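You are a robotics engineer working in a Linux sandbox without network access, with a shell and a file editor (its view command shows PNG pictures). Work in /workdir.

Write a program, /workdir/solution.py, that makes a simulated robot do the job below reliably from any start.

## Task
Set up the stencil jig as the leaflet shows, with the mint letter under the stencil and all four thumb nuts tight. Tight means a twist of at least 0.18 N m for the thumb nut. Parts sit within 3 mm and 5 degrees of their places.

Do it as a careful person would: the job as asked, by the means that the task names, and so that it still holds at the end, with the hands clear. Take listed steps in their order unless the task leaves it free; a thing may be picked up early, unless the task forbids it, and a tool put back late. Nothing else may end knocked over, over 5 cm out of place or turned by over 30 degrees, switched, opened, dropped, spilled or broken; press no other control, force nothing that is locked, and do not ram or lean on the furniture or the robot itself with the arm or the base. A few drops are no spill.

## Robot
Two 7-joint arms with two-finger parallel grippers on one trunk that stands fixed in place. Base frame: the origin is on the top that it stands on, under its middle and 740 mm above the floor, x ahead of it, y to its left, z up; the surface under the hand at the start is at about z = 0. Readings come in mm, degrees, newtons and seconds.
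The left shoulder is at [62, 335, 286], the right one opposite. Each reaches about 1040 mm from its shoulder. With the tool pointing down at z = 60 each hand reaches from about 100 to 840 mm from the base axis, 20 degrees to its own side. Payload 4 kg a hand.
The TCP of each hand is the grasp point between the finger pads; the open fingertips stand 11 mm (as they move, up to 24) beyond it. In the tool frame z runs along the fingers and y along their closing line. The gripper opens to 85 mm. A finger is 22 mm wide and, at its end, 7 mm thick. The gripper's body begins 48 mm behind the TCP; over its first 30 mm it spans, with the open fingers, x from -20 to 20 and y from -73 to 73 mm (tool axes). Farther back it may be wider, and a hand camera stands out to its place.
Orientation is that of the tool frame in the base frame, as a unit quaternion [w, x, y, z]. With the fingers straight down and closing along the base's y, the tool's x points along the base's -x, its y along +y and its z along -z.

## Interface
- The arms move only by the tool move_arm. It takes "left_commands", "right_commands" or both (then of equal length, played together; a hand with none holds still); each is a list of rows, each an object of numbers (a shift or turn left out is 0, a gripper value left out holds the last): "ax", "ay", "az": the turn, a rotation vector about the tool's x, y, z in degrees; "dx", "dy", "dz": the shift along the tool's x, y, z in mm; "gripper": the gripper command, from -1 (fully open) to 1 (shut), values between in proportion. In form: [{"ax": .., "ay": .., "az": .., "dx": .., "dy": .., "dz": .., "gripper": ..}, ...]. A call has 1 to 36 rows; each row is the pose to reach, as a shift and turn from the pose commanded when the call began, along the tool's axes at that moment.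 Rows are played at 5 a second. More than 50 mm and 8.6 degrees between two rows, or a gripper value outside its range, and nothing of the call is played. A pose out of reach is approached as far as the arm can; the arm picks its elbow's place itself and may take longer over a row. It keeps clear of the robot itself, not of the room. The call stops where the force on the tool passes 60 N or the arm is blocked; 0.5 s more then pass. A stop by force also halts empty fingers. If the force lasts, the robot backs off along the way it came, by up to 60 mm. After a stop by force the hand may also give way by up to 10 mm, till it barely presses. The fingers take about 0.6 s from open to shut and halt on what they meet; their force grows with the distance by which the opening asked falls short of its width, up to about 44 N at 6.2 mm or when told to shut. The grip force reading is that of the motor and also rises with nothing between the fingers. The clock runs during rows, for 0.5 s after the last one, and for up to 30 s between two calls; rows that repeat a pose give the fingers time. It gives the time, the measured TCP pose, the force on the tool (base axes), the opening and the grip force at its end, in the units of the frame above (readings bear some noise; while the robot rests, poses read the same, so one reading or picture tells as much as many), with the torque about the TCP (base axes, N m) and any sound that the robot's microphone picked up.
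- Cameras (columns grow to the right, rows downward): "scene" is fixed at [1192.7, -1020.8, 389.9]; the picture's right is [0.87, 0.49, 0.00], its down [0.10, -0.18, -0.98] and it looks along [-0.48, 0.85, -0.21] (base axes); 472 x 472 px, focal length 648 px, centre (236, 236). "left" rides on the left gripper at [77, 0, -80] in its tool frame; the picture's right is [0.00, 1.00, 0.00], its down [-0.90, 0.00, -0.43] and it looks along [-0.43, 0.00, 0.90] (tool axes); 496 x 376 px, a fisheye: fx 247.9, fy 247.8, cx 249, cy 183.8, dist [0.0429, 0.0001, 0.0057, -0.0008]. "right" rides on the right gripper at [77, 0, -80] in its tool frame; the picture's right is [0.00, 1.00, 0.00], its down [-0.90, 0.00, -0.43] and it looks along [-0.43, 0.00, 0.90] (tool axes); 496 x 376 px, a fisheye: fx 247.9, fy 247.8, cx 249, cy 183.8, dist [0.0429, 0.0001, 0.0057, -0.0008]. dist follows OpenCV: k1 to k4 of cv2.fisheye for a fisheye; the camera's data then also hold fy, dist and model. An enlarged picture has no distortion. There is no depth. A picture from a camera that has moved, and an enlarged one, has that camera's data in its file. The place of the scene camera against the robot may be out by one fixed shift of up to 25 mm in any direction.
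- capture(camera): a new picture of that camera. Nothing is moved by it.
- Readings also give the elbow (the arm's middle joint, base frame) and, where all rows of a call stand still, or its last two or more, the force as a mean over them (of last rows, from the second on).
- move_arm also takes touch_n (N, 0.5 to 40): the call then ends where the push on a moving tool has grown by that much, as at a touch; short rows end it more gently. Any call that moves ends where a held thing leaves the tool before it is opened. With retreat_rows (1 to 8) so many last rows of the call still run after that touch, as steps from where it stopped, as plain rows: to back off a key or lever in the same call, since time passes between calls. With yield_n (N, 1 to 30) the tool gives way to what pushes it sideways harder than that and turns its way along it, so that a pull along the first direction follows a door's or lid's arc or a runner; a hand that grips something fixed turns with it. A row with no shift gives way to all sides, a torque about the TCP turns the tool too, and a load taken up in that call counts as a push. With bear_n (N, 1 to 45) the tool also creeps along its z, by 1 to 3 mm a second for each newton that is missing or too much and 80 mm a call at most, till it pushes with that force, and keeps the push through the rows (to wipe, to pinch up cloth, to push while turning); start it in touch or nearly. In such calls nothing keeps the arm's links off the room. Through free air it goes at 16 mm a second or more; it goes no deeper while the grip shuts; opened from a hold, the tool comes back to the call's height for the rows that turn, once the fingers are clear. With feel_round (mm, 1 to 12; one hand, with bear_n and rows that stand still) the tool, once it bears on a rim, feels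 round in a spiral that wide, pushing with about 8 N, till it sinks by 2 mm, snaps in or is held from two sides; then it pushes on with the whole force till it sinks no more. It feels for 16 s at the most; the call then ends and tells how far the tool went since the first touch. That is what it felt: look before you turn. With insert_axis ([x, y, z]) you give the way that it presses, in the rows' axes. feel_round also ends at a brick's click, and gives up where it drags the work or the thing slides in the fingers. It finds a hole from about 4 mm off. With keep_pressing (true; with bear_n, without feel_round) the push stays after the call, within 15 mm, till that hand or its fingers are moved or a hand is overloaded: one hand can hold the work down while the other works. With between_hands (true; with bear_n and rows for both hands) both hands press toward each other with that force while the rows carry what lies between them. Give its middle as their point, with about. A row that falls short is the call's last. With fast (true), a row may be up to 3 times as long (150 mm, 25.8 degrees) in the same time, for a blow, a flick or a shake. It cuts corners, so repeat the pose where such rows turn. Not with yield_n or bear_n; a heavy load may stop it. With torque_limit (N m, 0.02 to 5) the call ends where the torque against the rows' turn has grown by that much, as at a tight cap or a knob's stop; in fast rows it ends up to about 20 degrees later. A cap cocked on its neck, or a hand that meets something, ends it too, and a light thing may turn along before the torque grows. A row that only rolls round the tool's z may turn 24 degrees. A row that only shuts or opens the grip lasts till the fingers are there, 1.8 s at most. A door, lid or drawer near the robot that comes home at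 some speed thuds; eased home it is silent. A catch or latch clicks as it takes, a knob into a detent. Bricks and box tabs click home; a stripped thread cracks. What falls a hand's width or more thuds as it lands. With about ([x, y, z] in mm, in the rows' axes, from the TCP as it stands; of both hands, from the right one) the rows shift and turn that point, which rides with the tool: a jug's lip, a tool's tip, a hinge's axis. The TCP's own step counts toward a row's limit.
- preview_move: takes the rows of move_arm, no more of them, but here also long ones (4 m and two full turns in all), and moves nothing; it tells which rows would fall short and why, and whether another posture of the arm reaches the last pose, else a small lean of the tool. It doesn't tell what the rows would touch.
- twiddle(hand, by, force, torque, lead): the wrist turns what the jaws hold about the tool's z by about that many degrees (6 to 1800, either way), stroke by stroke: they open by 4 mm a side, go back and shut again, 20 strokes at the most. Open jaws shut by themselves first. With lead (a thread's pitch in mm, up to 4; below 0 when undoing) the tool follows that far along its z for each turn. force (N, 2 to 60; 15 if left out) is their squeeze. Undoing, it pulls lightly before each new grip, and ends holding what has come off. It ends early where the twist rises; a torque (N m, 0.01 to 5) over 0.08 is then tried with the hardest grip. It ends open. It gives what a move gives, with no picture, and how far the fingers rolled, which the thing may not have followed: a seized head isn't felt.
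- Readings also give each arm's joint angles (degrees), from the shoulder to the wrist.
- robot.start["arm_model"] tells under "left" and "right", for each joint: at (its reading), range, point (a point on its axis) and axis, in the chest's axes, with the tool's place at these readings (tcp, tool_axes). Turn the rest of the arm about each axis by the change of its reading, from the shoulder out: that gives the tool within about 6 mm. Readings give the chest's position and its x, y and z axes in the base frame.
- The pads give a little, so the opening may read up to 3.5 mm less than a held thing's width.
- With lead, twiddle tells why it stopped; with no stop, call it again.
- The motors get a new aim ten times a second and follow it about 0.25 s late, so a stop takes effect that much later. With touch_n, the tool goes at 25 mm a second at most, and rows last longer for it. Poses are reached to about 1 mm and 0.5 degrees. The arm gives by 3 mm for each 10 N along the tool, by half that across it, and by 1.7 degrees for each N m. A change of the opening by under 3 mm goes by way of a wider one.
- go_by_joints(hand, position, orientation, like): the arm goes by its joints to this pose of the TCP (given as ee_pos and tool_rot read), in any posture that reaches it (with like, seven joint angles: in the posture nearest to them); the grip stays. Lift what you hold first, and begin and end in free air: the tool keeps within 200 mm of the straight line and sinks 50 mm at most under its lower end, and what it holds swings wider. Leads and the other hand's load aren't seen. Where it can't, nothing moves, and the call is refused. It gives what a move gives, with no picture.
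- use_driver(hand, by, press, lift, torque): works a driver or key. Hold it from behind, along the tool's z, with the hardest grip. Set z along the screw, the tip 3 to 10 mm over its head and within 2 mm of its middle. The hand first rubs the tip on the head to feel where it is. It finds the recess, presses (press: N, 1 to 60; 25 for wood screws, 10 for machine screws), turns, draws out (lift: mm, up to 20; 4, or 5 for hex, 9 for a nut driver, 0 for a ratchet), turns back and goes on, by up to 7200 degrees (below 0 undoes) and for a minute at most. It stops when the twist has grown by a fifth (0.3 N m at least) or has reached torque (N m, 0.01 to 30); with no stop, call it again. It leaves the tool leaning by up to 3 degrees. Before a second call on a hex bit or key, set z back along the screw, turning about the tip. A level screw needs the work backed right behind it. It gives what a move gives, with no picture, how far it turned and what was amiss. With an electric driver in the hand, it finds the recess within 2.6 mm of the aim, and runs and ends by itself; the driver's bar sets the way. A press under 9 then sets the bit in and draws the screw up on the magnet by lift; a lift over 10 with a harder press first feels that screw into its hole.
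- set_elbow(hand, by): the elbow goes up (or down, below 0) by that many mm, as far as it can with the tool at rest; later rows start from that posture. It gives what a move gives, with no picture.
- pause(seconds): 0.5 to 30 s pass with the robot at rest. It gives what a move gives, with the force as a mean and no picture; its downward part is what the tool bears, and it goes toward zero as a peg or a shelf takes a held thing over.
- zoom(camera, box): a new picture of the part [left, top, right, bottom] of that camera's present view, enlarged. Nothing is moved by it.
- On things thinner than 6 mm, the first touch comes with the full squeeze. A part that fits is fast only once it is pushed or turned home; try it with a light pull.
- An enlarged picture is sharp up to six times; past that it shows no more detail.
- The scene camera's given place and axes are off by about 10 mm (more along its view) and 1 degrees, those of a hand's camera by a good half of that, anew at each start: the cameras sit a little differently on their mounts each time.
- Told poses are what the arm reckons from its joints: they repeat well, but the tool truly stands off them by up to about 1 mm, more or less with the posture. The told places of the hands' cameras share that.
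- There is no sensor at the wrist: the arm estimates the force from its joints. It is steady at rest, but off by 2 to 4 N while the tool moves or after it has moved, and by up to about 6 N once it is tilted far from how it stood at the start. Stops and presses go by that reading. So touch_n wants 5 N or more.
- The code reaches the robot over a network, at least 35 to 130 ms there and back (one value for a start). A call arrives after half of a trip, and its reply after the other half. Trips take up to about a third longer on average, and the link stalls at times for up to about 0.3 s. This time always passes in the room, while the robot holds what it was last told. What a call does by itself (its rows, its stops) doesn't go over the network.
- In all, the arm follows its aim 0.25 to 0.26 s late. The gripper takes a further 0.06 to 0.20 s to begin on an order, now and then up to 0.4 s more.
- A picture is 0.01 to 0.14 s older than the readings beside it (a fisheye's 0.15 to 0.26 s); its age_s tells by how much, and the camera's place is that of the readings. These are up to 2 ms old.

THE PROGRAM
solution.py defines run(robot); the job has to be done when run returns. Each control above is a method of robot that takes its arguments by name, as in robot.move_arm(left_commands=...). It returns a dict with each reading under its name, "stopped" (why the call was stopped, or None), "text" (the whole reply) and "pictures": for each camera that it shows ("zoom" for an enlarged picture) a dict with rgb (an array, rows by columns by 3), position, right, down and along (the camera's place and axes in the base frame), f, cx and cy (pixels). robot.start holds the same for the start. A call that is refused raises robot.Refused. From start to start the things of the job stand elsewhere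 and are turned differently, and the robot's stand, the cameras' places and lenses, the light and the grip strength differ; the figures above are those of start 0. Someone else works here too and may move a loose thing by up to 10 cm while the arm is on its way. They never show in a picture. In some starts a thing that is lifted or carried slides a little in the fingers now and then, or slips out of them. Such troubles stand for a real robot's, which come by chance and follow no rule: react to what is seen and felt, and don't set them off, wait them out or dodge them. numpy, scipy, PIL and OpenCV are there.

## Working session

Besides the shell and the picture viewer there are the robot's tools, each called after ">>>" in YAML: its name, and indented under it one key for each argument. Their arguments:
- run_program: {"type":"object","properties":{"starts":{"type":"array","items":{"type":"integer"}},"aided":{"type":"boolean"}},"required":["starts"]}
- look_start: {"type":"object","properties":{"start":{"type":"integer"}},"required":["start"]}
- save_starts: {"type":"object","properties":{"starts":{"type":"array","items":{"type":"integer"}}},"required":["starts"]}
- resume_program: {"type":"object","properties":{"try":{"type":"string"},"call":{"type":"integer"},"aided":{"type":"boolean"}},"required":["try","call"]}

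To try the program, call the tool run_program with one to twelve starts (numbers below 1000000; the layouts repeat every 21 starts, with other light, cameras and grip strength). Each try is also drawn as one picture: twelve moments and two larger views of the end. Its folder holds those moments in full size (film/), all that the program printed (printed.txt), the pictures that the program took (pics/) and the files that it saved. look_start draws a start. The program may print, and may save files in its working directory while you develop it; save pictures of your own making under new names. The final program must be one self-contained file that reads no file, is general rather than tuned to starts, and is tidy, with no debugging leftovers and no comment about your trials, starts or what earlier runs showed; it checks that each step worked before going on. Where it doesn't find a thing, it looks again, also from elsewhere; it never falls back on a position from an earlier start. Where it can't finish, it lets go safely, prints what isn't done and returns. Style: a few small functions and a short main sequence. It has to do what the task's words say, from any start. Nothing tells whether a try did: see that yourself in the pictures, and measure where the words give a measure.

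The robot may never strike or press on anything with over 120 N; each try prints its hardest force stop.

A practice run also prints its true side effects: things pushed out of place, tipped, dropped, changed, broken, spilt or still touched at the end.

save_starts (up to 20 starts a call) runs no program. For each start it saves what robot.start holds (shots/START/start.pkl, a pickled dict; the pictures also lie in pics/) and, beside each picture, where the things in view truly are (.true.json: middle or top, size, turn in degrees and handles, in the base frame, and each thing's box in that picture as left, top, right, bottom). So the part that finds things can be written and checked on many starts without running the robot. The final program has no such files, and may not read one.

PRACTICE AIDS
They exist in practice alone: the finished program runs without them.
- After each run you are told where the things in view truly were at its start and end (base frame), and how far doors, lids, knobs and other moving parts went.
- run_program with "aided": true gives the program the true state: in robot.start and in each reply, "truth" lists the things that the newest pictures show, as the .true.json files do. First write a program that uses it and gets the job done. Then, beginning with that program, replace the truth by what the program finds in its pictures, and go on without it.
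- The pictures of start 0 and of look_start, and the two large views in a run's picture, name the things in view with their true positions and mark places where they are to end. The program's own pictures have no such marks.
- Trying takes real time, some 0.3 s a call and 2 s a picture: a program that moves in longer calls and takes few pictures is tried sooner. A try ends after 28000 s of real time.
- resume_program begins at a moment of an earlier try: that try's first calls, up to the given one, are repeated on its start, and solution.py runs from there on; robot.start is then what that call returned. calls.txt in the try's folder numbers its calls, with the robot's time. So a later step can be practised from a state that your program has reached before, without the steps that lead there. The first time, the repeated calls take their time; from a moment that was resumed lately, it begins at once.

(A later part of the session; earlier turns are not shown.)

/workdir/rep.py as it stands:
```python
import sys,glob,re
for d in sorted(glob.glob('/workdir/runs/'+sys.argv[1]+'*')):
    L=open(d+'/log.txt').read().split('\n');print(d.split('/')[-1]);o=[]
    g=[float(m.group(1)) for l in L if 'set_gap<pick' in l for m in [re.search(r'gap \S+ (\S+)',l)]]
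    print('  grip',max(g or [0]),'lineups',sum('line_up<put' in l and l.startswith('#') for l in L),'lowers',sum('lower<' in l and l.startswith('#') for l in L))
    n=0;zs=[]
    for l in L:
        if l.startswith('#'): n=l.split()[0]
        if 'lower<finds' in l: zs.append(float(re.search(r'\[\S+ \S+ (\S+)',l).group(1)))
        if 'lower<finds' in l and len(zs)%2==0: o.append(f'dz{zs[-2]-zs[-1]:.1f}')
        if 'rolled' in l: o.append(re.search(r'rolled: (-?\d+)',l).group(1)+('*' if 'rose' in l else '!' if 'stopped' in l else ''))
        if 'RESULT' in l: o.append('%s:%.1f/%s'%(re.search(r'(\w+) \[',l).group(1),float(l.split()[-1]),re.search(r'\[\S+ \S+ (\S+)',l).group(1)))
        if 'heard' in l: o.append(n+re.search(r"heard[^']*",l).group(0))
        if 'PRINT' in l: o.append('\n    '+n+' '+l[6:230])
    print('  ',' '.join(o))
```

>>> run_program:
  starts: [13,15,16,18,19,20]
  aided: true

```text
start 13: the program ran to its end; ended at 403 s after 186 calls; force stops 0; side effects: none; picture: runs/015_start13/film.png
truly, at the start (base frame, mm): stencil jig middle [460.0, -30.0, 33.0], turned 90.0 degrees; side rail middle [484.0, 128.0, 9.0], turned 89.0 degrees; end stop middle [574.0, 313.0, 8.0], turned 113.0 degrees; side rail middle [464.0, 221.0, 9.0], turned 90.0 degrees; end stop middle [261.0, 270.0, 8.0], turned 69.0 degrees; small serif letter middle [542.0, -414.0, 9.0], turned 80.0 degrees; stencil frame middle [450.0, -258.0, 7.0], turned 90.0 degrees; thumb nut middle [648.0, -213.0, 10.0], turned 53.0 degrees; thumb nut middle [647.0, -52.0, 10.0], turned 117.0 degrees; thumb nut middle [649.0, 0.0, 10.0], turned 76.0 degrees; thumb nut middle [660.0, 198.0, 10.0], turned 87.0 degrees; leaflet middle [188.0, -12.0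, 133.0], turned 83.0 degrees
truly, at the end (base frame, mm): stencil jig middle [460.0, -30.0, 33.0], turned 90.0 degrees; side rail middle [484.0, 128.0, 9.0], turned 89.0 degrees; end stop middle [532.0, -30.0, 34.0], turned -90.0 degrees; side rail middle [464.0, 221.0, 9.0], turned 90.0 degrees; end stop middle [261.0, 270.0, 8.0], turned 69.0 degrees; small serif letter middle [542.0, -414.0, 9.0], turned 80.0 degrees; stencil frame middle [450.0, -258.0, 7.0], turned 90.0 degrees; thumb nut middle [648.0, -213.0, 10.0], turned 53.0 degrees; thumb nut middle [647.0, -52.0, 10.0], turned 117.0 degrees; thumb nut middle [649.0, 0.0, 10.0], turned 76.0 degrees; thumb nut middle [660.0, 198.0, 10.0], turned 87.0 degrees
#41 Setback: dropped.
#53 Setback: the end stop is askew in the fingers.
#69 Setback: the left arm was stopped in row 19 (left hand): the held thing left the tool; the commanded pose is now the measured one.
#106 Setback: the fingers don't get round the end stop.
#119 Setback: the fingers don't get round the end stop.
#132 Setback: the fingers don't get round the end stop.
#145 Setback: the fingers don't get round the end stop.
#158 Setback: the fingers don't get round the end stop.
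#171 Setback: the fingers don't get round the end stop.
#184 Setback: the fingers don't get round the end stop.
#184 Giving up: the end stop could not be put in its place.
#184 Not done: end stop, letter, side rail, side rail, stencil frame, thumb nut, thumb nut, thumb nut, thumb nut

start 15: the program ran to its end; ended at 784 s after 425 calls; force stops 0; side effects: none; picture: runs/015_start15/film.png
truly, at the start (base frame, mm): stencil jig middle [460.0, -30.0, 33.0], turned 90.0 degrees; side rail middle [459.0, 133.0, 9.0], turned 97.0 degrees; end stop middle [471.0, 351.0, 8.0], turned 93.0 degrees; side rail middle [415.0, 219.0, 9.0], turned 100.0 degrees; end stop middle [334.0, 311.0, 8.0], turned 87.0 degrees; small serif letter middle [455.0, -419.0, 9.0], turned 80.0 degrees; stencil frame middle [437.0, -247.0, 7.0], turned 88.0 degrees; thumb nut middle [635.0, -256.0, 10.0], turned 86.0 degrees; thumb nut middle [616.0, -103.0, 10.0], turned 62.0 degrees; thumb nut middle [657.0, 88.0, 10.0], turned 89.0 degrees; thumb nut middle [608.0, 197.0, 10.0], turned 91.0 degrees; leaflet middle [185.0, 28.0, 133.0], turned 96.0 degrees
truly, at the end (base frame, mm): stencil jig middle [460.0, -29.0, 33.0], turned 90.0 degrees; side rail middle [460.0, 31.0, 35.0], turned -90.0 degrees; end stop middle [532.0, -29.0, 34.0], turned 90.0 degrees; side rail middle [461.0, -91.0, 35.0], turned 90.0 degrees; small serif letter middle [460.0, -29.0, 35.0], turned 90.0 degrees; stencil frame middle [460.0, -29.0, 51.0], turned 90.0 degrees; thumb nut middle [380.0, -90.0, 72.0], turned -106.0 degrees; thumb nut middle [380.0, 32.0, 72.0], turned 165.0 degrees; thumb nut middle [540.0, -90.0, 72.0], turned 166.0 degrees; thumb nut middle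 [540.0, 32.0, 72.0], turned -173.0 degrees
#41 Setback: dropped.
#76 Setback: dropped.
#88 Setback: the end stop is askew in the fingers.
#126 Setback: dropped.
#164 Setback: dropped.
#198 Setback: dropped.
#233 Setback: dropped.
#270 Setback: dropped.
#311 Setback: dropped.
#319 Setback: the thumb nut is no longer where it was.
#354 Setback: dropped.
#390 Setback: dropped.

start 16: the program ran to its end; ended at 652 s after 295 calls; force stops 0; side effects: none; picture: runs/015_start16/film.png
truly, at the start (base frame, mm): stencil jig middle [460.0, -130.0, 33.0], turned 90.0 degrees; side rail middle [440.0, 42.0, 9.0], turned 90.0 degrees; end stop middle [528.0, 212.0, 8.0], turned 61.0 degrees; side rail middle [464.0, 113.0, 9.0], turned 92.0 degrees; end stop middle [341.0, 207.0, 8.0], turned 75.0 degrees; small serif letter middle [428.0, -502.0, 9.0], turned 70.0 degrees; stencil frame middle [476.0, -345.0, 7.0], turned 92.0 degrees; thumb nut middle [624.0, -315.0, 10.0], turned 128.0 degrees; thumb nut middle [619.0, -212.0, 10.0], turned 77.0 degrees; thumb nut middle [655.0, -37.0, 10.0], turned 73.0 degrees; thumb nut middle [649.0, 72.0, 10.0], turned 112.0 degrees; leaflet middle [191.0, -13.0, 133.0], turned 88.0 degrees
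truly, at the end (base frame, mm): stencil jig middle [460.0, -130.0, 33.0], turned 90.0 degrees; side rail middle [440.0, 42.0, 9.0], turned 90.0 degrees; end stop middle [534.0, 169.0, 11.0], turned 29.0 degrees; side rail middle [464.0, 112.0, 9.0], turned 92.0 degrees; end stop middle [532.0, -130.0, 34.0], turned 90.0 degrees; small serif letter middle [428.0, -502.0, 9.0], turned 70.0 degrees; stencil frame middle [476.0, -345.0, 7.0], turned 92.0 degrees; thumb nut middle [624.0, -315.0, 10.0], turned 128.0 degrees; thumb nut middle [619.0, -212.0, 10.0], turned 77.0 degrees; thumb nut middle [655.0, -37.0, 10.0], turned 73.0 degrees; thumb nut middle [649.0, 72.0, 10.0], turned 112.0 degrees
#41 Setback: dropped.
#83 Setback: no loose end stop can be found.
#118 Setback: no loose end stop can be found.
#153 Setback: no loose end stop can be found.
#188 Setback: no loose end stop can be found.
#223 Setback: no loose end stop can be found.
#258 Setback: no loose end stop can be found.
#293 Setback: no loose end stop can be found.
#293 Giving up: the end stop could not be put in its place.
#293 Not done: end stop, letter, side rail, side rail, stencil frame, thumb nut, thumb nut, thumb nut, thumb nut

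start 18: the program ran to its end; ended at 364 s after 175 calls; force stops 0; side effects: none; picture: runs/015_start18/film.png
truly, at the start (base frame, mm): stencil jig middle [460.0, 70.0, 33.0], turned 90.0 degrees; side rail middle [463.0, 249.0, 9.0], turned 96.0 degrees; end stop middle [526.0, 404.0, 8.0], turned 53.0 degrees; side rail middle [448.0, 326.0, 9.0], turned 87.0 degrees; end stop middle [272.0, 289.0, 8.0], turned 72.0 degrees; small serif letter middle [351.0, -319.0, 9.0], turned 81.0 degrees; stencil frame middle [466.0, -145.0, 7.0], turned 92.0 degrees; thumb nut middle [605.0, -138.0, 10.0], turned 118.0 degrees; thumb nut middle [649.0, 63.0, 10.0], turned 119.0 degrees; thumb nut middle [657.0, 128.0, 10.0], turned 82.0 degrees; thumb nut middle [644.0, 267.0, 10.0], turned 118.0 degrees; leaflet middle [202.0, -6.0, 133.0], turned 93.0 degrees
truly, at the end (base frame, mm): stencil jig middle [460.0, 70.0, 33.0], turned 90.0 degrees; side rail middle [463.0, 249.0, 9.0], turned 96.0 degrees; end stop middle [532.0, 70.0, 34.0], turned 90.0 degrees; side rail middle [448.0, 326.0, 9.0], turned 87.0 degrees; end stop middle [272.0, 289.0, 8.0], turned 72.0 degrees; small serif letter middle [351.0, -319.0, 9.0], turned 81.0 degrees; stencil frame middle [466.0, -145.0, 7.0], turned 92.0 degrees; thumb nut middle [605.0, -138.0, 10.0], turned 118.0 degrees; thumb nut middle [649.0, 63.0, 10.0], turned 119.0 degrees; thumb nut middle [657.0, 128.0, 10.0], turned 82.0 degrees; thumb nut middle [644.0, 267.0, 10.0], turned 118.0 degrees
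#41 Setback: dropped.
#83 Setback: no loose end stop can be found.
#96 Setback: the end stop is no longer where it was.
#114 Setback: the end stop is no longer where it was.
#131 Setback: the end stop is no longer where it was.
#144 Setback: the end stop is no longer where it was.
#161 Setback: the end stop is no longer where it was.
#173 Setback: the end stop is no longer where it was.
#173 Giving up: the end stop could not be put in its place.
#173 Not done: end stop, letter, side rail, side rail, stencil frame, thumb nut, thumb nut, thumb nut, thumb nut

start 19: the program ran to its end; ended at 600 s after 382 calls; force stops 0; side effects: none; picture: runs/015_start19/film.png
truly, at the start (base frame, mm): stencil jig middle [460.0, 70.0, 33.0], turned 90.0 degrees; side rail middle [464.0, 232.0, 9.0], turned 87.0 degrees; end stop middle [499.0, 436.0, 8.0], turned 53.0 degrees; side rail middle [533.0, 331.0, 9.0], turned 93.0 degrees; end stop middle [362.0, 386.0, 8.0], turned 127.0 degrees; small serif letter middle [426.0, -333.0, 9.0], turned 118.0 degrees; stencil frame middle [466.0, -155.0, 7.0], turned 96.0 degrees; thumb nut middle [646.0, -141.0, 10.0], turned 53.0 degrees; thumb nut middle [649.0, 54.0, 10.0], turned 109.0 degrees; thumb nut middle [648.0, 213.0, 10.0], turned 106.0 degrees; thumb nut middle [626.0, 264.0, 10.0], turned 96.0 degrees; leaflet middle [181.0, 35.0, 133.0], turned 83.0 degrees
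truly, at the end (base frame, mm): 
#43 Setback: dropped.
#51 Setback: the end stop is no longer where it was.
#59 Setback: the end stop is no longer where it was.
#97 Setback: dropped.
#109 Setback: the end stop is askew in the fingers.
#153 Setback: dropped.
#201 Setback: dropped.
#238 Setback: dropped.
#276 Setback: dropped.
#313 Setback: dropped.
#328 Setback: the jig is not where it was.
#342 Setback: the fingers don't get round the thumb nut.
#351 Setback: the fingers don't get round the thumb nut.
#357 Setback: the jig can't be found.
#368 Setback: the fingers don't get round the thumb nut.
#374 Setback: the jig can't be found.
#374 Giving up: the thumb nut could not be put in its place.
#374 Not done: thumb nut, thumb nut, thumb nut, thumb nut

start 20: the program ran to its end; ended at 482 s after 268 calls; force stops 0; side effects: none; picture: runs/015_start20/film.png
truly, at the start (base frame, mm): stencil jig middle [460.0, 70.0, 33.0], turned 90.0 degrees; side rail middle [452.0, 243.0, 9.0], turned 90.0 degrees; end stop middle [444.0, 447.0, 8.0], turned 84.0 degrees; side rail middle [384.0, 316.0, 9.0], turned 85.0 degrees; end stop middle [391.0, 399.0, 8.0], turned 110.0 degrees; small serif letter middle [459.0, -343.0, 9.0], turned 65.0 degrees; stencil frame middle [445.0, -149.0, 7.0], turned 86.0 degrees; thumb nut middle [585.0, -179.0, 10.0], turned 87.0 degrees; thumb nut middle [646.0, -6.0, 10.0], turned 105.0 degrees; thumb nut middle [652.0, 198.0, 10.0], turned 53.0 degrees; thumb nut middle [600.0, 287.0, 10.0], turned 114.0 degrees; leaflet middle [210.0, -40.0, 133.0], turned 96.0 degrees
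truly, at the end (base frame, mm): stencil jig middle [460.0, 70.0, 33.0], turned 90.0 degrees; side rail middle [454.0, 219.0, 9.0], turned 86.0 degrees; end stop middle [532.0, 70.0, 34.0], turned 90.0 degrees; side rail middle [460.0, 9.0, 35.0], turned 90.0 degrees; end stop middle [388.0, 71.0, 34.0], turned 90.0 degrees; small serif letter middle [460.0, 71.0, 35.0], turned 90.0 degrees; stencil frame middle [445.0, -149.0, 7.0], turned 86.0 degrees; thumb nut middle [585.0, -179.0, 10.0], turned 87.0 degrees; thumb nut middle [646.0, -6.0, 10.0], turned 105.0 degrees; thumb nut middle [652.0, 198.0, 10.0], turned 53.0 degrees; thumb nut middle [600.0, 287.0, 10.0], turned 114.0 degrees
#41 Setback: dropped.
#53 Setback: the end stop is askew in the fingers.
#97 Setback: dropped.
#132 Setback: dropped.
#167 Setback: dropped.
#197 Setback: the fingers don't get round the side rail.
#208 Setback: the fingers don't get round the side rail.
#219 Setback: the fingers don't get round the side rail.
#230 Setback: the fingers don't get round the side rail.
#241 Setback: the fingers don't get round the side rail.
#252 Setback: the fingers don't get round the side rail.
#263 Setback: the fingers don't get round the side rail.
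#263 Giving up: the side rail could not be put in its place.
#263 Not done: side rail, stencil frame, thumb nut, thumb nut, thumb nut, thumb nut
```

```bash
cd /workdir && python3 rep.py 015 | grep -v "Setback: dropped.$"
```

```text
015_start13
  grip 23.8 lineups 3 lowers 1
   
    #41 DROP end stop 0.52 [([557.0, 167.0, 18.0], 131.0, 18), ([261.0, 270.0, 8.0], 69.0, 0)] 
    #41 Setback: dropped. 
    #53 Setback: the end stop is askew in the fingers. 
    #69 Setback: the left arm was stopped in row 19 (left hand): the held thing left the tool; the commanded pose is now the measured one. stop:0.1/-0.09 
    #106 Setback: the fingers don't get round the end stop. 
    #119 Setback: the fingers don't get round the end stop. 
    #132 Setback: the fingers don't get round the end stop. 
    #145 Setback: the fingers don't get round the end stop. 
    #158 Setback: the fingers don't get round the end stop. 
    #171 Setback: the fingers don't get round the end stop. 
    #184 Setback: the fingers don't get round the end stop. 
    #184 Giving up: the end stop could not be put in its place. 
    #184 Not done: end stop, letter, side rail, side rail, stencil frame, thumb nut, thumb nut, thumb nut, thumb nut
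015_start15
  grip 30.2 lineups 14 lowers 14
   
    #41 DROP end stop 0.47 [([497.0, 189.0, 26.0], 92.0, 0), ([334.0, 311.0, 8.0], 87.0, 0)] 
    #41 Setback: dropped. stop:0.6/-0.1 
    #76 DROP end stop 0.71 [([415.0, 104.0, 32.0], 97.0, 9)] 
    #76 Setback: dropped. 
    #88 Setback: the end stop is askew in the fingers. stop:0.5/0.13 
    #126 DROP letter 0.76 [([460.0, -132.0, 35.0], 87.0, 0)] 
    #126 Setback: dropped. letter:1.1/-0.99 
    #164 DROP side rail 0.31 [([454.0, 156.0, 9.0], -92.0, 180), ([415.0, 219.0, 9.0], 100.0, 0)] 
    #164 Setback: dropped. rail:1.0/0 
    #198 DROP side rail 0.8 [([456.0, 74.0, 35.0], -91.0, 180)] 
    #198 Setback: dropped. rail:0.7/0.52 
    #233 DROP stencil frame 0.55 [([442.0, -163.0, 39.0], 89.0, 26)] 
    #233 Setback: dropped. frame:0.9/-0.07 
    #270 DROP thumb nut 0.23 [([591.0, -119.0, 10.0], -78.0, 180), ([616.0, -103.0, 10.0], 62.0, 0), ([657.0, 88.0, 10.0], 89.0, 0), ([608.0, 197.0, 10.0], 91.0, 0)] 
    #270 Setback: dropped. dz2.0 270 
    #311 DROP thumb nut 0.91 [([584.0, -137.0, 12.0], 128.0, 46), ([380.0, 31.0, 72.0], 165.0, 0), ([657.0, 88.0, 10.0], 89.0, 0), ([608.0, 197.0, 10.0], 91.0, 0)] 
    #311 Setback: dropped. 
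    #318 Setback: the thumb nut is no longer where it was. dz2.1 270 
    #354 DROP thumb nut 0.77 [([441.0, -188.0, 10.0], 162.0, 0), ([380.0, 31.0, 72.0], 165.0, 0), ([540.0, -91.0, 72.0], 166.0, 0), ([608.0, 197.0, 10.0], 91.0, 0)] 
    #354 Setback: dropped. dz2.2 270 #389heard: thud 
    #390 DROP thumb nut 0.25 [([380.0, -91.0, 72.0], -106.0, 0), ([380.0, 31.0, 72.0], 165.0, 0), ([540.0, -91.0, 72.0], 165.0, 0), ([606.0, 190.0, 10.0], 93.0, 0)] 
    #390 Setback: dropped. dz2.2 270
015_start16
  grip 30.8 lineups 1 lowers 1
   
    #41 DROP end stop 0.27 [([534.0, 169.0, 11.0], 29.0, 90), ([341.0, 207.0, 8.0], 75.0, 0)] 
    #41 Setback: dropped. stop:0.2/-0.85 
    #82 Setback: no loose end stop can be found. 
    #117 Setback: no loose end stop can be found. 
    #152 Setback: no loose end stop can be found. 
    #187 Setback: no loose end stop can be found. 
    #222 Setback: no loose end stop can be found. 
    #257 Setback: no loose end stop can be found. 
    #292 Setback: no loose end stop can be found. 
    #292 Giving up: the end stop could not be put in its place. 
    #292 Not done: end stop, letter, side rail, side rail, stencil frame, thumb nut, thumb nut, thumb nut, thumb nut
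015_start18
  grip 44.1 lineups 1 lowers 1
   
    #41 DROP end stop 0.59 [([528.0, 223.0, 30.0], 72.0, 7), ([272.0, 289.0, 8.0], 72.0, 0)] 
    #41 Setback: dropped. stop:0.2/-0.41 
    #82 Setback: no loose end stop can be found. 
    #95 Setback: the end stop is no longer where it was. 
    #113 Setback: the end stop is no longer where it was. 
    #130 Setback: the end stop is no longer where it was. 
    #143 Setback: the end stop is no longer where it was. 
    #160 Setback: the end stop is no longer where it was. 
    #172 Setback: the end stop is no longer where it was. 
    #172 Giving up: the end stop could not be put in its place. 
    #172 Not done: end stop, letter, side rail, side rail, stencil frame, thumb nut, thumb nut, thumb nut, thumb nut
015_start19
  grip 29.4 lineups 15 lowers 7
   
    #43 DROP end stop 0.2 [([505.0, 388.0, 8.0], 62.0, 0), ([362.0, 386.0, 8.0], 127.0, 0)] 
    #43 Setback: dropped. 
    #50 Setback: the end stop is no longer where it was. 
    #58 Setback: the end stop is no longer where it was. stop:1.0/-0.71 
    #97 DROP end stop 0.43 [([478.0, 284.0, 18.0], -127.0, 164)] 
    #97 Setback: dropped. 
    #109 Setback: the end stop is askew in the fingers. stop:0.7/-0.99 
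    #153 DROP letter 0.11 [([425.0, -329.0, 9.0], 121.0, 0)] 
    #153 Setback: dropped. letter:0.6/-0.47 
    #201 DROP side rail 0.28 [([464.0, 187.0, 35.0], 88.0, 0), ([533.0, 332.0, 9.0], 92.0, 0)] 
    #201 Setback: dropped. rail:1.4/-0.37 #237heard: thud 
    #238 DROP side rail 0.19 [([527.0, 315.0, 9.0], 94.0, 0)] 
    #238 Setback: dropped. rail:1.0/-0.85 
    #276 DROP stencil frame 0.53 [([477.0, -82.0, 25.0], 90.0, 14)] 
    #276 Setback: dropped. frame:0.5/-0.2 
    #313 DROP thumb nut 0.85 [] 
    #313 Setback: dropped. 
    #326 Setback: the jig is not where it was. 
    #342 Setback: the fingers don't get round the thumb nut. 
    #351 Setback: the fingers don't get round the thumb nut. 
    #356 Setback: the jig can't be found. 
    #368 Setback: the fingers don't get round the thumb nut. 
    #373 Setback: the jig can't be found. 
    #373 Giving up: the thumb nut could not be put in its place. 
    #373 Not done: thumb nut, thumb nut, thumb nut, thumb nut
015_start20
  grip 32.2 lineups 6 lowers 4
   
    #41 DROP end stop 0.74 [([504.0, 195.0, 32.0], 90.0, 29), ([391.0, 399.0, 8.0], 110.0, 0)] 
    #41 Setback: dropped. 
    #53 Setback: the end stop is askew in the fingers. stop:0.6/-0.81 
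    #97 DROP end stop 0.43 [([416.0, 292.0, 26.0], 104.0, 0)] 
    #97 Setback: dropped. stop:0.3/-0.78 
    #132 DROP letter 0.52 [([457.0, -152.0, 22.0], 79.0, 0)] 
    #132 Setback: dropped. letter:0.7/-0.91 #166heard: thud 
    #167 DROP side rail 0.3 [([454.0, 219.0, 9.0], 86.0, 0), ([384.0, 316.0, 9.0], 85.0, 0)] 
    #167 Setback: dropped. rail:1.0/-0.28 
    #197 Setback: the fingers don't get round the side rail. 
    #208 Setback: the fingers don't get round the side rail. 
    #219 Setback: the fingers don't get round the side rail. 
    #230 Setback: the fingers don't get round the side rail. 
    #241 Setback: the fingers don't get round the side rail. 
    #252 Setback: the fingers don't get round the side rail. 
    #263 Setback: the fingers don't get round the side rail. 
    #263 Giving up: the side rail could not be put in its place. 
    #263 Not done: side rail, stencil frame, thumb nut, thumb nut, thumb nut, thumb nut
```

```bash
cd /workdir && ls && wc -l src/* && cat src/a_vision.py
```

```text
base.py
col.py
lg.py
m1.py
m2.py
mont.py
pics
rep.py
runs
shots
show.py
solution.py
src
start0
stats.py
t1.py
t2.py
t3.py
t4.py
t5.py
t6.py
v
vis0.py
  363 src/a_vision.py
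   73 src/b_arm.py
  364 src/c_job.py
   48 src/dbg.py
   79 src/x1.py
   13 src/x2.py
   15 src/x3.py
    9 src/x3h.py
    1 src/x4.py
   25 src/x5.py
  990 total
"""Sets up the stencil jig: end stops, letter, side rails, stencil frame, thumb nuts.

Lengths are in mm, angles in degrees, poses are 4 x 4 matrices in the base frame.
A part's own frame lies in the middle of its top face, with x along its long side.
"""
from dataclasses import dataclass

import cv2
import numpy as np
from scipy.ndimage import gaussian_filter1d, maximum_filter
from scipy.spatial.transform import Rotation

inv = np.linalg.inv
norm = np.linalg.norm


class Failure(Exception):
    """A step that could not be done."""


# ---------------------------------------------------------------- poses

def pose(x=0.0, y=0.0, z=0.0, rx=0.0, ry=0.0, rz=0.0):
    m = np.eye(4)
    m[:3, :3] = Rotation.from_rotvec(np.radians([rx, ry, rz])).as_matrix()
    m[:3, 3] = x, y, z
    return m


def numbers(m):
    """The shift and the rotation vector of a pose."""
    return np.r_[m[:3, 3], np.degrees(Rotation.from_matrix(m[:3, :3]).as_rotvec())]


def apply(m, points):
    return np.asarray(points, float) @ m[:3, :3].T + m[:3, 3]


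def heading(m):
    return np.degrees(np.arctan2(m[1, 0], m[0, 0]))


def tilt(m):
    return np.degrees(np.arccos(min(abs(m[2, 2]), 1)))


def at_height(m, z):
    return pose(z=z - m[2, 3]) @ m


def pointing_down(x, y, z, turn=0.0):
    """A tool pose; with no turn the hand's camera is on the side away from the robot."""
    return pose(x, y, z, rz=turn) @ pose(rx=180)


# ---------------------------------------------------------------- the parts

def box(x, y):
    return [(x, y), (-x, y), (-x, -y), (x, -y)]


def circle(radius, centre=(0, 0), sides=16):
    angles = np.arange(sides) * 2 * np.pi / sides
    return np.c_[np.cos(angles), np.sin(angles)] * radius + centre


def along_outline(corners, spacing):
    """Points on a closed outline, each followed by its outward normal."""
    corners = np.array(corners, float)
    rows = []
    for a, b in zip(corners, np.roll(corners, -1, axis=0)):
        length = norm(b - a)
        count = int(np.clip(length / spacing, 1, 30))
        for share in (np.arange(count) + 1) / (count + 1):
            rows.append([*(a + (b - a) * share), 0, (b - a)[1] / length, (a - b)[0] / length, 0])
    return np.array(rows)


@dataclass(eq=False)
class Part:
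    name: str
    outline: list
    height: float
    contrast: tuple       # weights of red, green and blue that set it off from its background
    hues: tuple
    saturations: tuple
    width: float = 50.0   # between the fingers
    holes: tuple = ()
    bore: float = 3.5
    window: tuple = ()
    collar: float = 0.0   # height of a narrower piece under it
    chamfer: float = 0.0
    roughness: float = 0.2
    evidence: float = 0.7  # the share of its edges that must be seen

    def __post_init__(self):
        edges = [along_outline(self.outline, 2.5)]
        self.outer = len(edges[0])
        self.face = np.vstack([edges[0][:, :3] - self.width * share * edges[0][:, 3:]
                               for share in (0.2, 0.4)])
        if self.chamfer:
            edges.append(edges[0] - self.chamfer * np.pad(edges[0][:, 3:], ((0, 0), (0, 3))))
            edges[0][:, 2] = -self.chamfer
        if self.window:
            edges.append(along_outline(self.window[::-1], 5))
        edges += [along_outline(circle(self.bore, hole)[::-1], 5) for hole in self.holes]
        self.points, self.normals = np.hsplit(np.vstack(edges), 2)


STUDS = box(80, 61)
STUD_HEIGHT = 39
PIN_HEIGHT = 14
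HALF_LETTER = [(60, -45), (60, 45), (37, 45), (37, 20), (-37, 20), (-37, 45)]

JIG = Part("jig", box(109.8, 119.8), 26, (1, 0, -0.5), (20, 70), (0.08, 0.7))
STOP = Part("end stop", box(36, 11), 16, (-1, 0, 1), (180, 240), (0.18, 1), 22,
            ((22, 0), (-22, 0)), 4.5)
LETTER = Part("letter", HALF_LETTER + [(-x, -y) for x, y in HALF_LETTER], 18,
              (-1, 2, -0.7), (95, 185), (0.06, 1), 40)
RAIL = Part("side rail", box(95, 15), 18, (1, 0, -1), (8, 45), (0.3, 1), 30, ((80, 0), (-80, 0)))
FRAME = Part("stencil frame", box(95, 76), 13, (0, 0, 1), (-60, 300), (0, 0.25), 28,
             STUDS, window=box(64, 48))
NUT = Part("thumb nut", circle(13.6, sides=60), 19, (1, -2, 1), (-15, 14), (0.3, 1), 27.5,
           collar=6, chamfer=2, roughness=0.6, evidence=0.55)


# ---------------------------------------------------------------- seeing

def fingertip(gap):
    """How far the fingertips stand beyond the TCP at this opening."""
    return np.sqrt(57 ** 2 - (gap / 2 - 6) ** 2) - 32.7


class View:
    """A picture from a hand's camera; mount is the correction to that camera's told pose."""

    def __init__(self, picture, tool, gap, mount):
        self.picture, self.tool, self.gap, self.mount = picture, tool, gap, mount
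        self.rgb = np.asarray(picture["rgb"], np.float32)
        axes = np.c_[picture["right"], picture["down"], picture["along"]]
        self.told = pose(*picture["position"])
        self.told[:3, :3] = Rotation.from_matrix(axes).as_matrix()
        self.covers = []    # parts, with their poses, that hide what lies behind them

    @property
    def camera(self):
        return self.told @ self.mount

    def project(self, points):
        lens = self.picture
        local = apply(inv(self.camera), points)
        if "dist" in lens:
            radius = norm(local[..., :2], axis=-1) + 1e-9
            angle = np.arctan2(radius, local[..., 2])
            scale = angle * np.polyval([*lens["dist"][::-1], 1], angle ** 2) / radius
        else:
            scale = 1 / np.maximum(local[..., 2], 1)
        focal = [lens["f"], lens.get("fy", lens["f"])]
        return local[..., :2] * scale[..., None] * focal + [lens["cx"] - 0.5, lens["cy"] - 0.5]

    def colours(self, pixels):
        grid = np.float32(pixels).reshape(len(pixels), -1, 2)
        found = cv2.remap(self.rgb, grid, None, cv2.INTER_LINEAR, borderMode=cv2.BORDER_REPLICATE)
        return found.reshape(*pixels.shape[:-1], 3)

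    def shows(self, points):
        """Which points lie in the picture and are hidden neither by the hand nor by a cover."""
        pixels = self.project(points)
        inside = ((pixels > 4) & (pixels < np.array(self.rgb.shape[1::-1]) - 5)).all(axis=1)
        eye = self.camera[:3, 3]
        rays = points - eye
        for part, placed in self.covers:
            start, ends = apply(inv(placed), eye), apply(inv(placed), points)
            for level in (0, -part.height):
                crossing = start + (ends - start) * (level - start[2]) / (ends[:, 2:] - start[2])
                inside &= (abs(crossing[:, :2]) > np.max(part.outline, axis=0) + 2).any(axis=1)
        lengths = norm(rays, axis=1, keepdims=True)
        shares = np.minimum(np.arange(55, 160, 3) / lengths, 1)
        x, y, z = apply(inv(self.tool), eye + rays[:, None] * shares[..., None]).T
        beside, tip = abs(y) - self.gap / 2, fingertip(self.gap)
        spread = 5 + (self.gap / 2 - 6) * np.clip((z + 77) / 50, 0, 1)
        finger = (abs(x) < 11.5) & (beside > 1) & (beside < 14) & (z < tip)
        links = (abs(x) < 20) & (abs(y) > spread) & (z < tip - 38)
        body = (abs(x) < 20) & (z < -48)
        return inside & ~((finger | links | body) & (abs(y) < 75)).any(axis=0)


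def feet(part, view, placed):
    """The part's edge points, moved down to the foot of each side that faces the camera."""
    eye = apply(inv(placed), view.camera[:3, 3])
    facing = ((eye - part.points) * part.normals).sum(axis=1) > 0
    facing[part.outer:] = False
    return part.points - np.outer(facing, [0, 0, part.height - part.collar - part.chamfer])


def face_colour(part, view, placed):
    points = apply(placed, part.face)
    shown = view.shows(points)
    return np.median(view.colours(view.project(points[shown] if shown.any() else points)), axis=0)


def likeness(colours, colour):
    a, b = colours + 8, colour + 8
    tint = norm(a / a.sum(axis=-1, keepdims=True) - b / b.sum(), axis=-1)
    shade = np.log(a.sum(axis=-1) / b.sum())
    return np.exp(-(tint / 0.11) ** 2 - (shade / np.where(shade > 0, 0.35, 0.8)) ** 2)


class Edges:
    """The likely true edges on lines across a part's expected edges in one view."""

    def __init__(self, part, view, placed, reach):
        shown = view.shows(apply(placed, part.points))
        shown[0] |= not shown.any()
        self.view, self.points = view, part.points[shown]
        normals = part.normals[shown]
        self.pixels, ahead, outward, foot = (
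            view.project(apply(placed, points))
            for points in (self.points, self.points + np.cross(normals, [0, 0, 0.1]),
                           self.points + normals, feet(part, view, placed)[shown]))
        along = (ahead - self.pixels) / norm(ahead - self.pixels, axis=1, keepdims=True)
        across = along[:, ::-1] * [-1, 1]
        scale = ((outward - self.pixels) * across).sum(axis=1)
        self.across, self.scale = across * np.sign(scale)[:, None], abs(scale)

        limit = np.clip(self.scale * reach, 3, 120)[:, None]
        steps = np.arange(-limit.max() - 5, limit.max() + 5, 0.5)
        lines = [start[:, None] + self.across[:, None] * steps[:, None]
                 for start in (self.pixels, foot)]
        profiles = np.array([sum(view.colours(line + along[:, None] * k) for k in (-1, 0, 1)) / 3
                             for line in lines])
        slopes = 2 * norm(gaussian_filter1d(profiles, 1.6, axis=2, order=1), axis=3)
        slope = np.sqrt(slopes + 1).mean(axis=0) ** 2 - 1
        before, after = np.roll(slope, 1, axis=1), np.roll(slope, -1, axis=1)
        alike = likeness(profiles, face_colour(part, view, placed))
        merit = (slope >= before) * (slope > after) * (abs(steps) <= limit) * slope / (slope + 6)
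        merit *= np.roll(alike[0], 5, axis=1) * (1 - 0.6 * np.roll(alike[1], -5, axis=1))
        offset = steps + (0.25 * (before - after) / (before - 2 * slope + after - 1e-6)).clip(-1, 1)
        best = np.argsort(-merit, axis=1)[:, :4]
        self.offsets = np.take_along_axis(offset, best, axis=1)
        self.merits = np.take_along_axis(merit * (merit > 0.12), best, axis=1)

    def shift(self, placed):
        """How far the expected edges move along their lines with the part at this pose."""
        pixels = self.view.project(apply(placed, self.points))
        return ((pixels - self.pixels) * self.across).sum(axis=1)


def best_values(trials, slopes, offsets, merits, widths):
    """Draws each trial to the edges near it; gives the best one and the edges that agree."""
    for width in widths:
        misses = (offsets - (trials @ slopes.T)[..., None]) / width[:, None]
        nearness = merits * np.exp(-0.5 * misses ** 2)
        chosen = nearness.argmax(axis=2)
        targets = offsets[np.arange(len(offsets)), chosen]
        weighted = slopes.T * (nearness.max(axis=2) / np.maximum(width, 2) ** 2)[:, None]
        normal = weighted @ slopes + np.eye(trials.shape[1])
        trials = np.linalg.solve(normal, weighted @ targets[..., None])[..., 0]
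    best = np.argmax(nearness.max(axis=2).sum(axis=1) - 0.5 * (trials ** 2).sum(axis=1))
    return trials[best], ((abs(misses[best]) < 1.5) & (merits > 0)).any(axis=1)


LYING = (6, 6, 0, 0, 0, 4)
FREE = (6, 6, 6, 2, 2, 4)
ASKEW = (6, 6, 8, 12, 12, 6)


def fit(part, views, guess, leeway=LYING, reach=8.0, mount_leeway=(0,) * 6):
    """Fits the part's edges to the views; gives its pose and the share of edges that agree.

    With a mount_leeway, the views' common mount is corrected as well.
    """
    leeway = np.r_[leeway, mount_leeway] * ((np.arange(12) != 5) | (part is not NUT))
    units = np.diag(leeway)[leeway > 0]
    mount = views[0].mount

    def unpack(values):
        change = values @ units
        for view in views:
            view.mount = mount @ pose(*change[6:])
        return guess @ pose(*change[:6])

    values = np.zeros(len(units))
    scatter = np.random.default_rng(0).normal(size=(80, len(units))) * np.linspace(0, 1, 80)[:, None]
    for distance, tries, narrowing in ((reach, 80, (0.4, 0.3, 0.2, 0.12, 0.08, 0.05)),
                                       (2, 1, (0.4, 0.3, 0.2, 0.1)), (1.2, 1, (0, 0, 0))):
        edges = [Edges(part, view, unpack(values), distance) for view in views]
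        slopes = np.array([np.concatenate([edge.shift(unpack(values + step)) for edge in edges])
                           for step in np.eye(len(units)) / 100]).T * 100
        offsets = np.vstack([edge.offsets for edge in edges]) + (slopes @ values)[:, None]
        merits = np.vstack([edge.merits for edge in edges])
        scale = np.concatenate([edge.scale for edge in edges])
        widths = [np.maximum(scale * max(distance * share, part.roughness), 1) for share in narrowing]
        values, agreeing = best_values(values + scatter[:tries], slopes, offsets, merits, widths)
    return unpack(values), agreeing.sum() / max(len(agreeing), 0.3 * len(part.points))


def candidates(part, view, top):
    """Poses at which the picture, seen as a plane at this height, has the part's outline."""
    radius = norm(part.points, axis=1).max()
    cell = max(radius / 32, 2.0)
    xs, ys = np.arange(150, 800, cell), view.camera[1, 3] + np.arange(-450, 450, cell)
    plane = np.stack([*np.meshgrid(xs, ys), np.full((len(ys), len(xs)), top)], axis=-1)
    image = view.colours(view.project(plane)) @ np.float32(part.contrast)
    image = cv2.GaussianBlur(image, (0, 0), 1.0)
    slopes = np.gradient(image)[::-1]
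    slopes = slopes / (np.hypot(*slopes) + 4)
    half = int(radius / cell) + 2
    turns = [0] if part is NUT else np.arange(-90, 90, 90 / half)
    best, best_turn = np.zeros_like(image), np.zeros_like(image)
    for turn in turns:
        spots = np.rint(apply(pose(rz=turn), part.points[:part.outer]) / cell).astype(int) + half
        kernel = np.zeros((2 * half + 1, 2 * half + 1, 3), np.float32)
        np.add.at(kernel, (spots[:, 1], spots[:, 0]), apply(pose(rz=turn), part.normals[:part.outer]))
        score = -sum(cv2.filter2D(slopes[k], -1, kernel[..., k]) for k in (0, 1)) / part.outer
        best_turn[score > best] = turn
        best = np.maximum(best, score)
    peaks = np.argwhere((best == maximum_filter(best, 9)) & (best > 0.3))
    peaks = sorted(peaks, key=lambda peak: -best[tuple(peak)])
    return [pose(xs[column], ys[row], top, rz=best_turn[row, column]) for row, column in peaks]


def has_its_colours(part, view, placed):
    colour = face_colour(part, view, placed)
    hue, saturation, value = cv2.cvtColor(np.float32([[colour / 255]]), cv2.COLOR_RGB2HSV)[0, 0]
    return (part.hues[0] <= (hue + 60) % 360 - 60 <= part.hues[1] and value > 0.25
            and part.saturations[0] <= saturation <= part.saturations[1])


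def has_its_holes(part, view, placed):
    if part.window or not part.holes:
        return True
    centres = apply(placed, [(*hole, 0) for hole in part.holes])
    inside = view.colours(view.project(centres))[view.shows(centres)]
    return (inside.sum(axis=1) < 0.8 * face_colour(part, view, placed).sum()).all()


def on_paper(part, view, placed):
    """Whether it is a drawing on the leaflet: all round it is pale, as the table never is."""
    ring = apply(placed, (part.points + 7 * part.normals)[:part.outer])
    paleness = view.colours(view.project(ring)).min(axis=1)
    return np.median(paleness) > 0.8 * face_colour(part, view, placed).max()


def overlaps(part, placed, point, margin=0.0):
    local = apply(inv(placed), point)
    return cv2.pointPolygonTest(np.float32(part.outline), tuple(local[:2]), True) > -margin


def detect(part, views, floor=0.0, leeway=LYING, reaches=(6,)):
    """All such parts that lie at about this height in the views, the surest first."""
    view, found = views[0], []
    likely = [guess for guess in candidates(part, view, floor + part.height)[:60]
              if has_its_colours(part, view, guess) and (floor or not on_paper(part, view, guess))]
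    for placed in likely[:10]:
        if any(overlaps(part, other, placed[:3, 3]) for other in found):
            continue
        for reach in reaches:
            placed, support = fit(part, views, placed, leeway, reach)
        shown = view.shows(apply(placed, part.points)).mean()
        if support > part.evidence + 0.1 and shown > 0.7 and has_its_holes(part, view, placed):
            found.append(placed)
    return found
```

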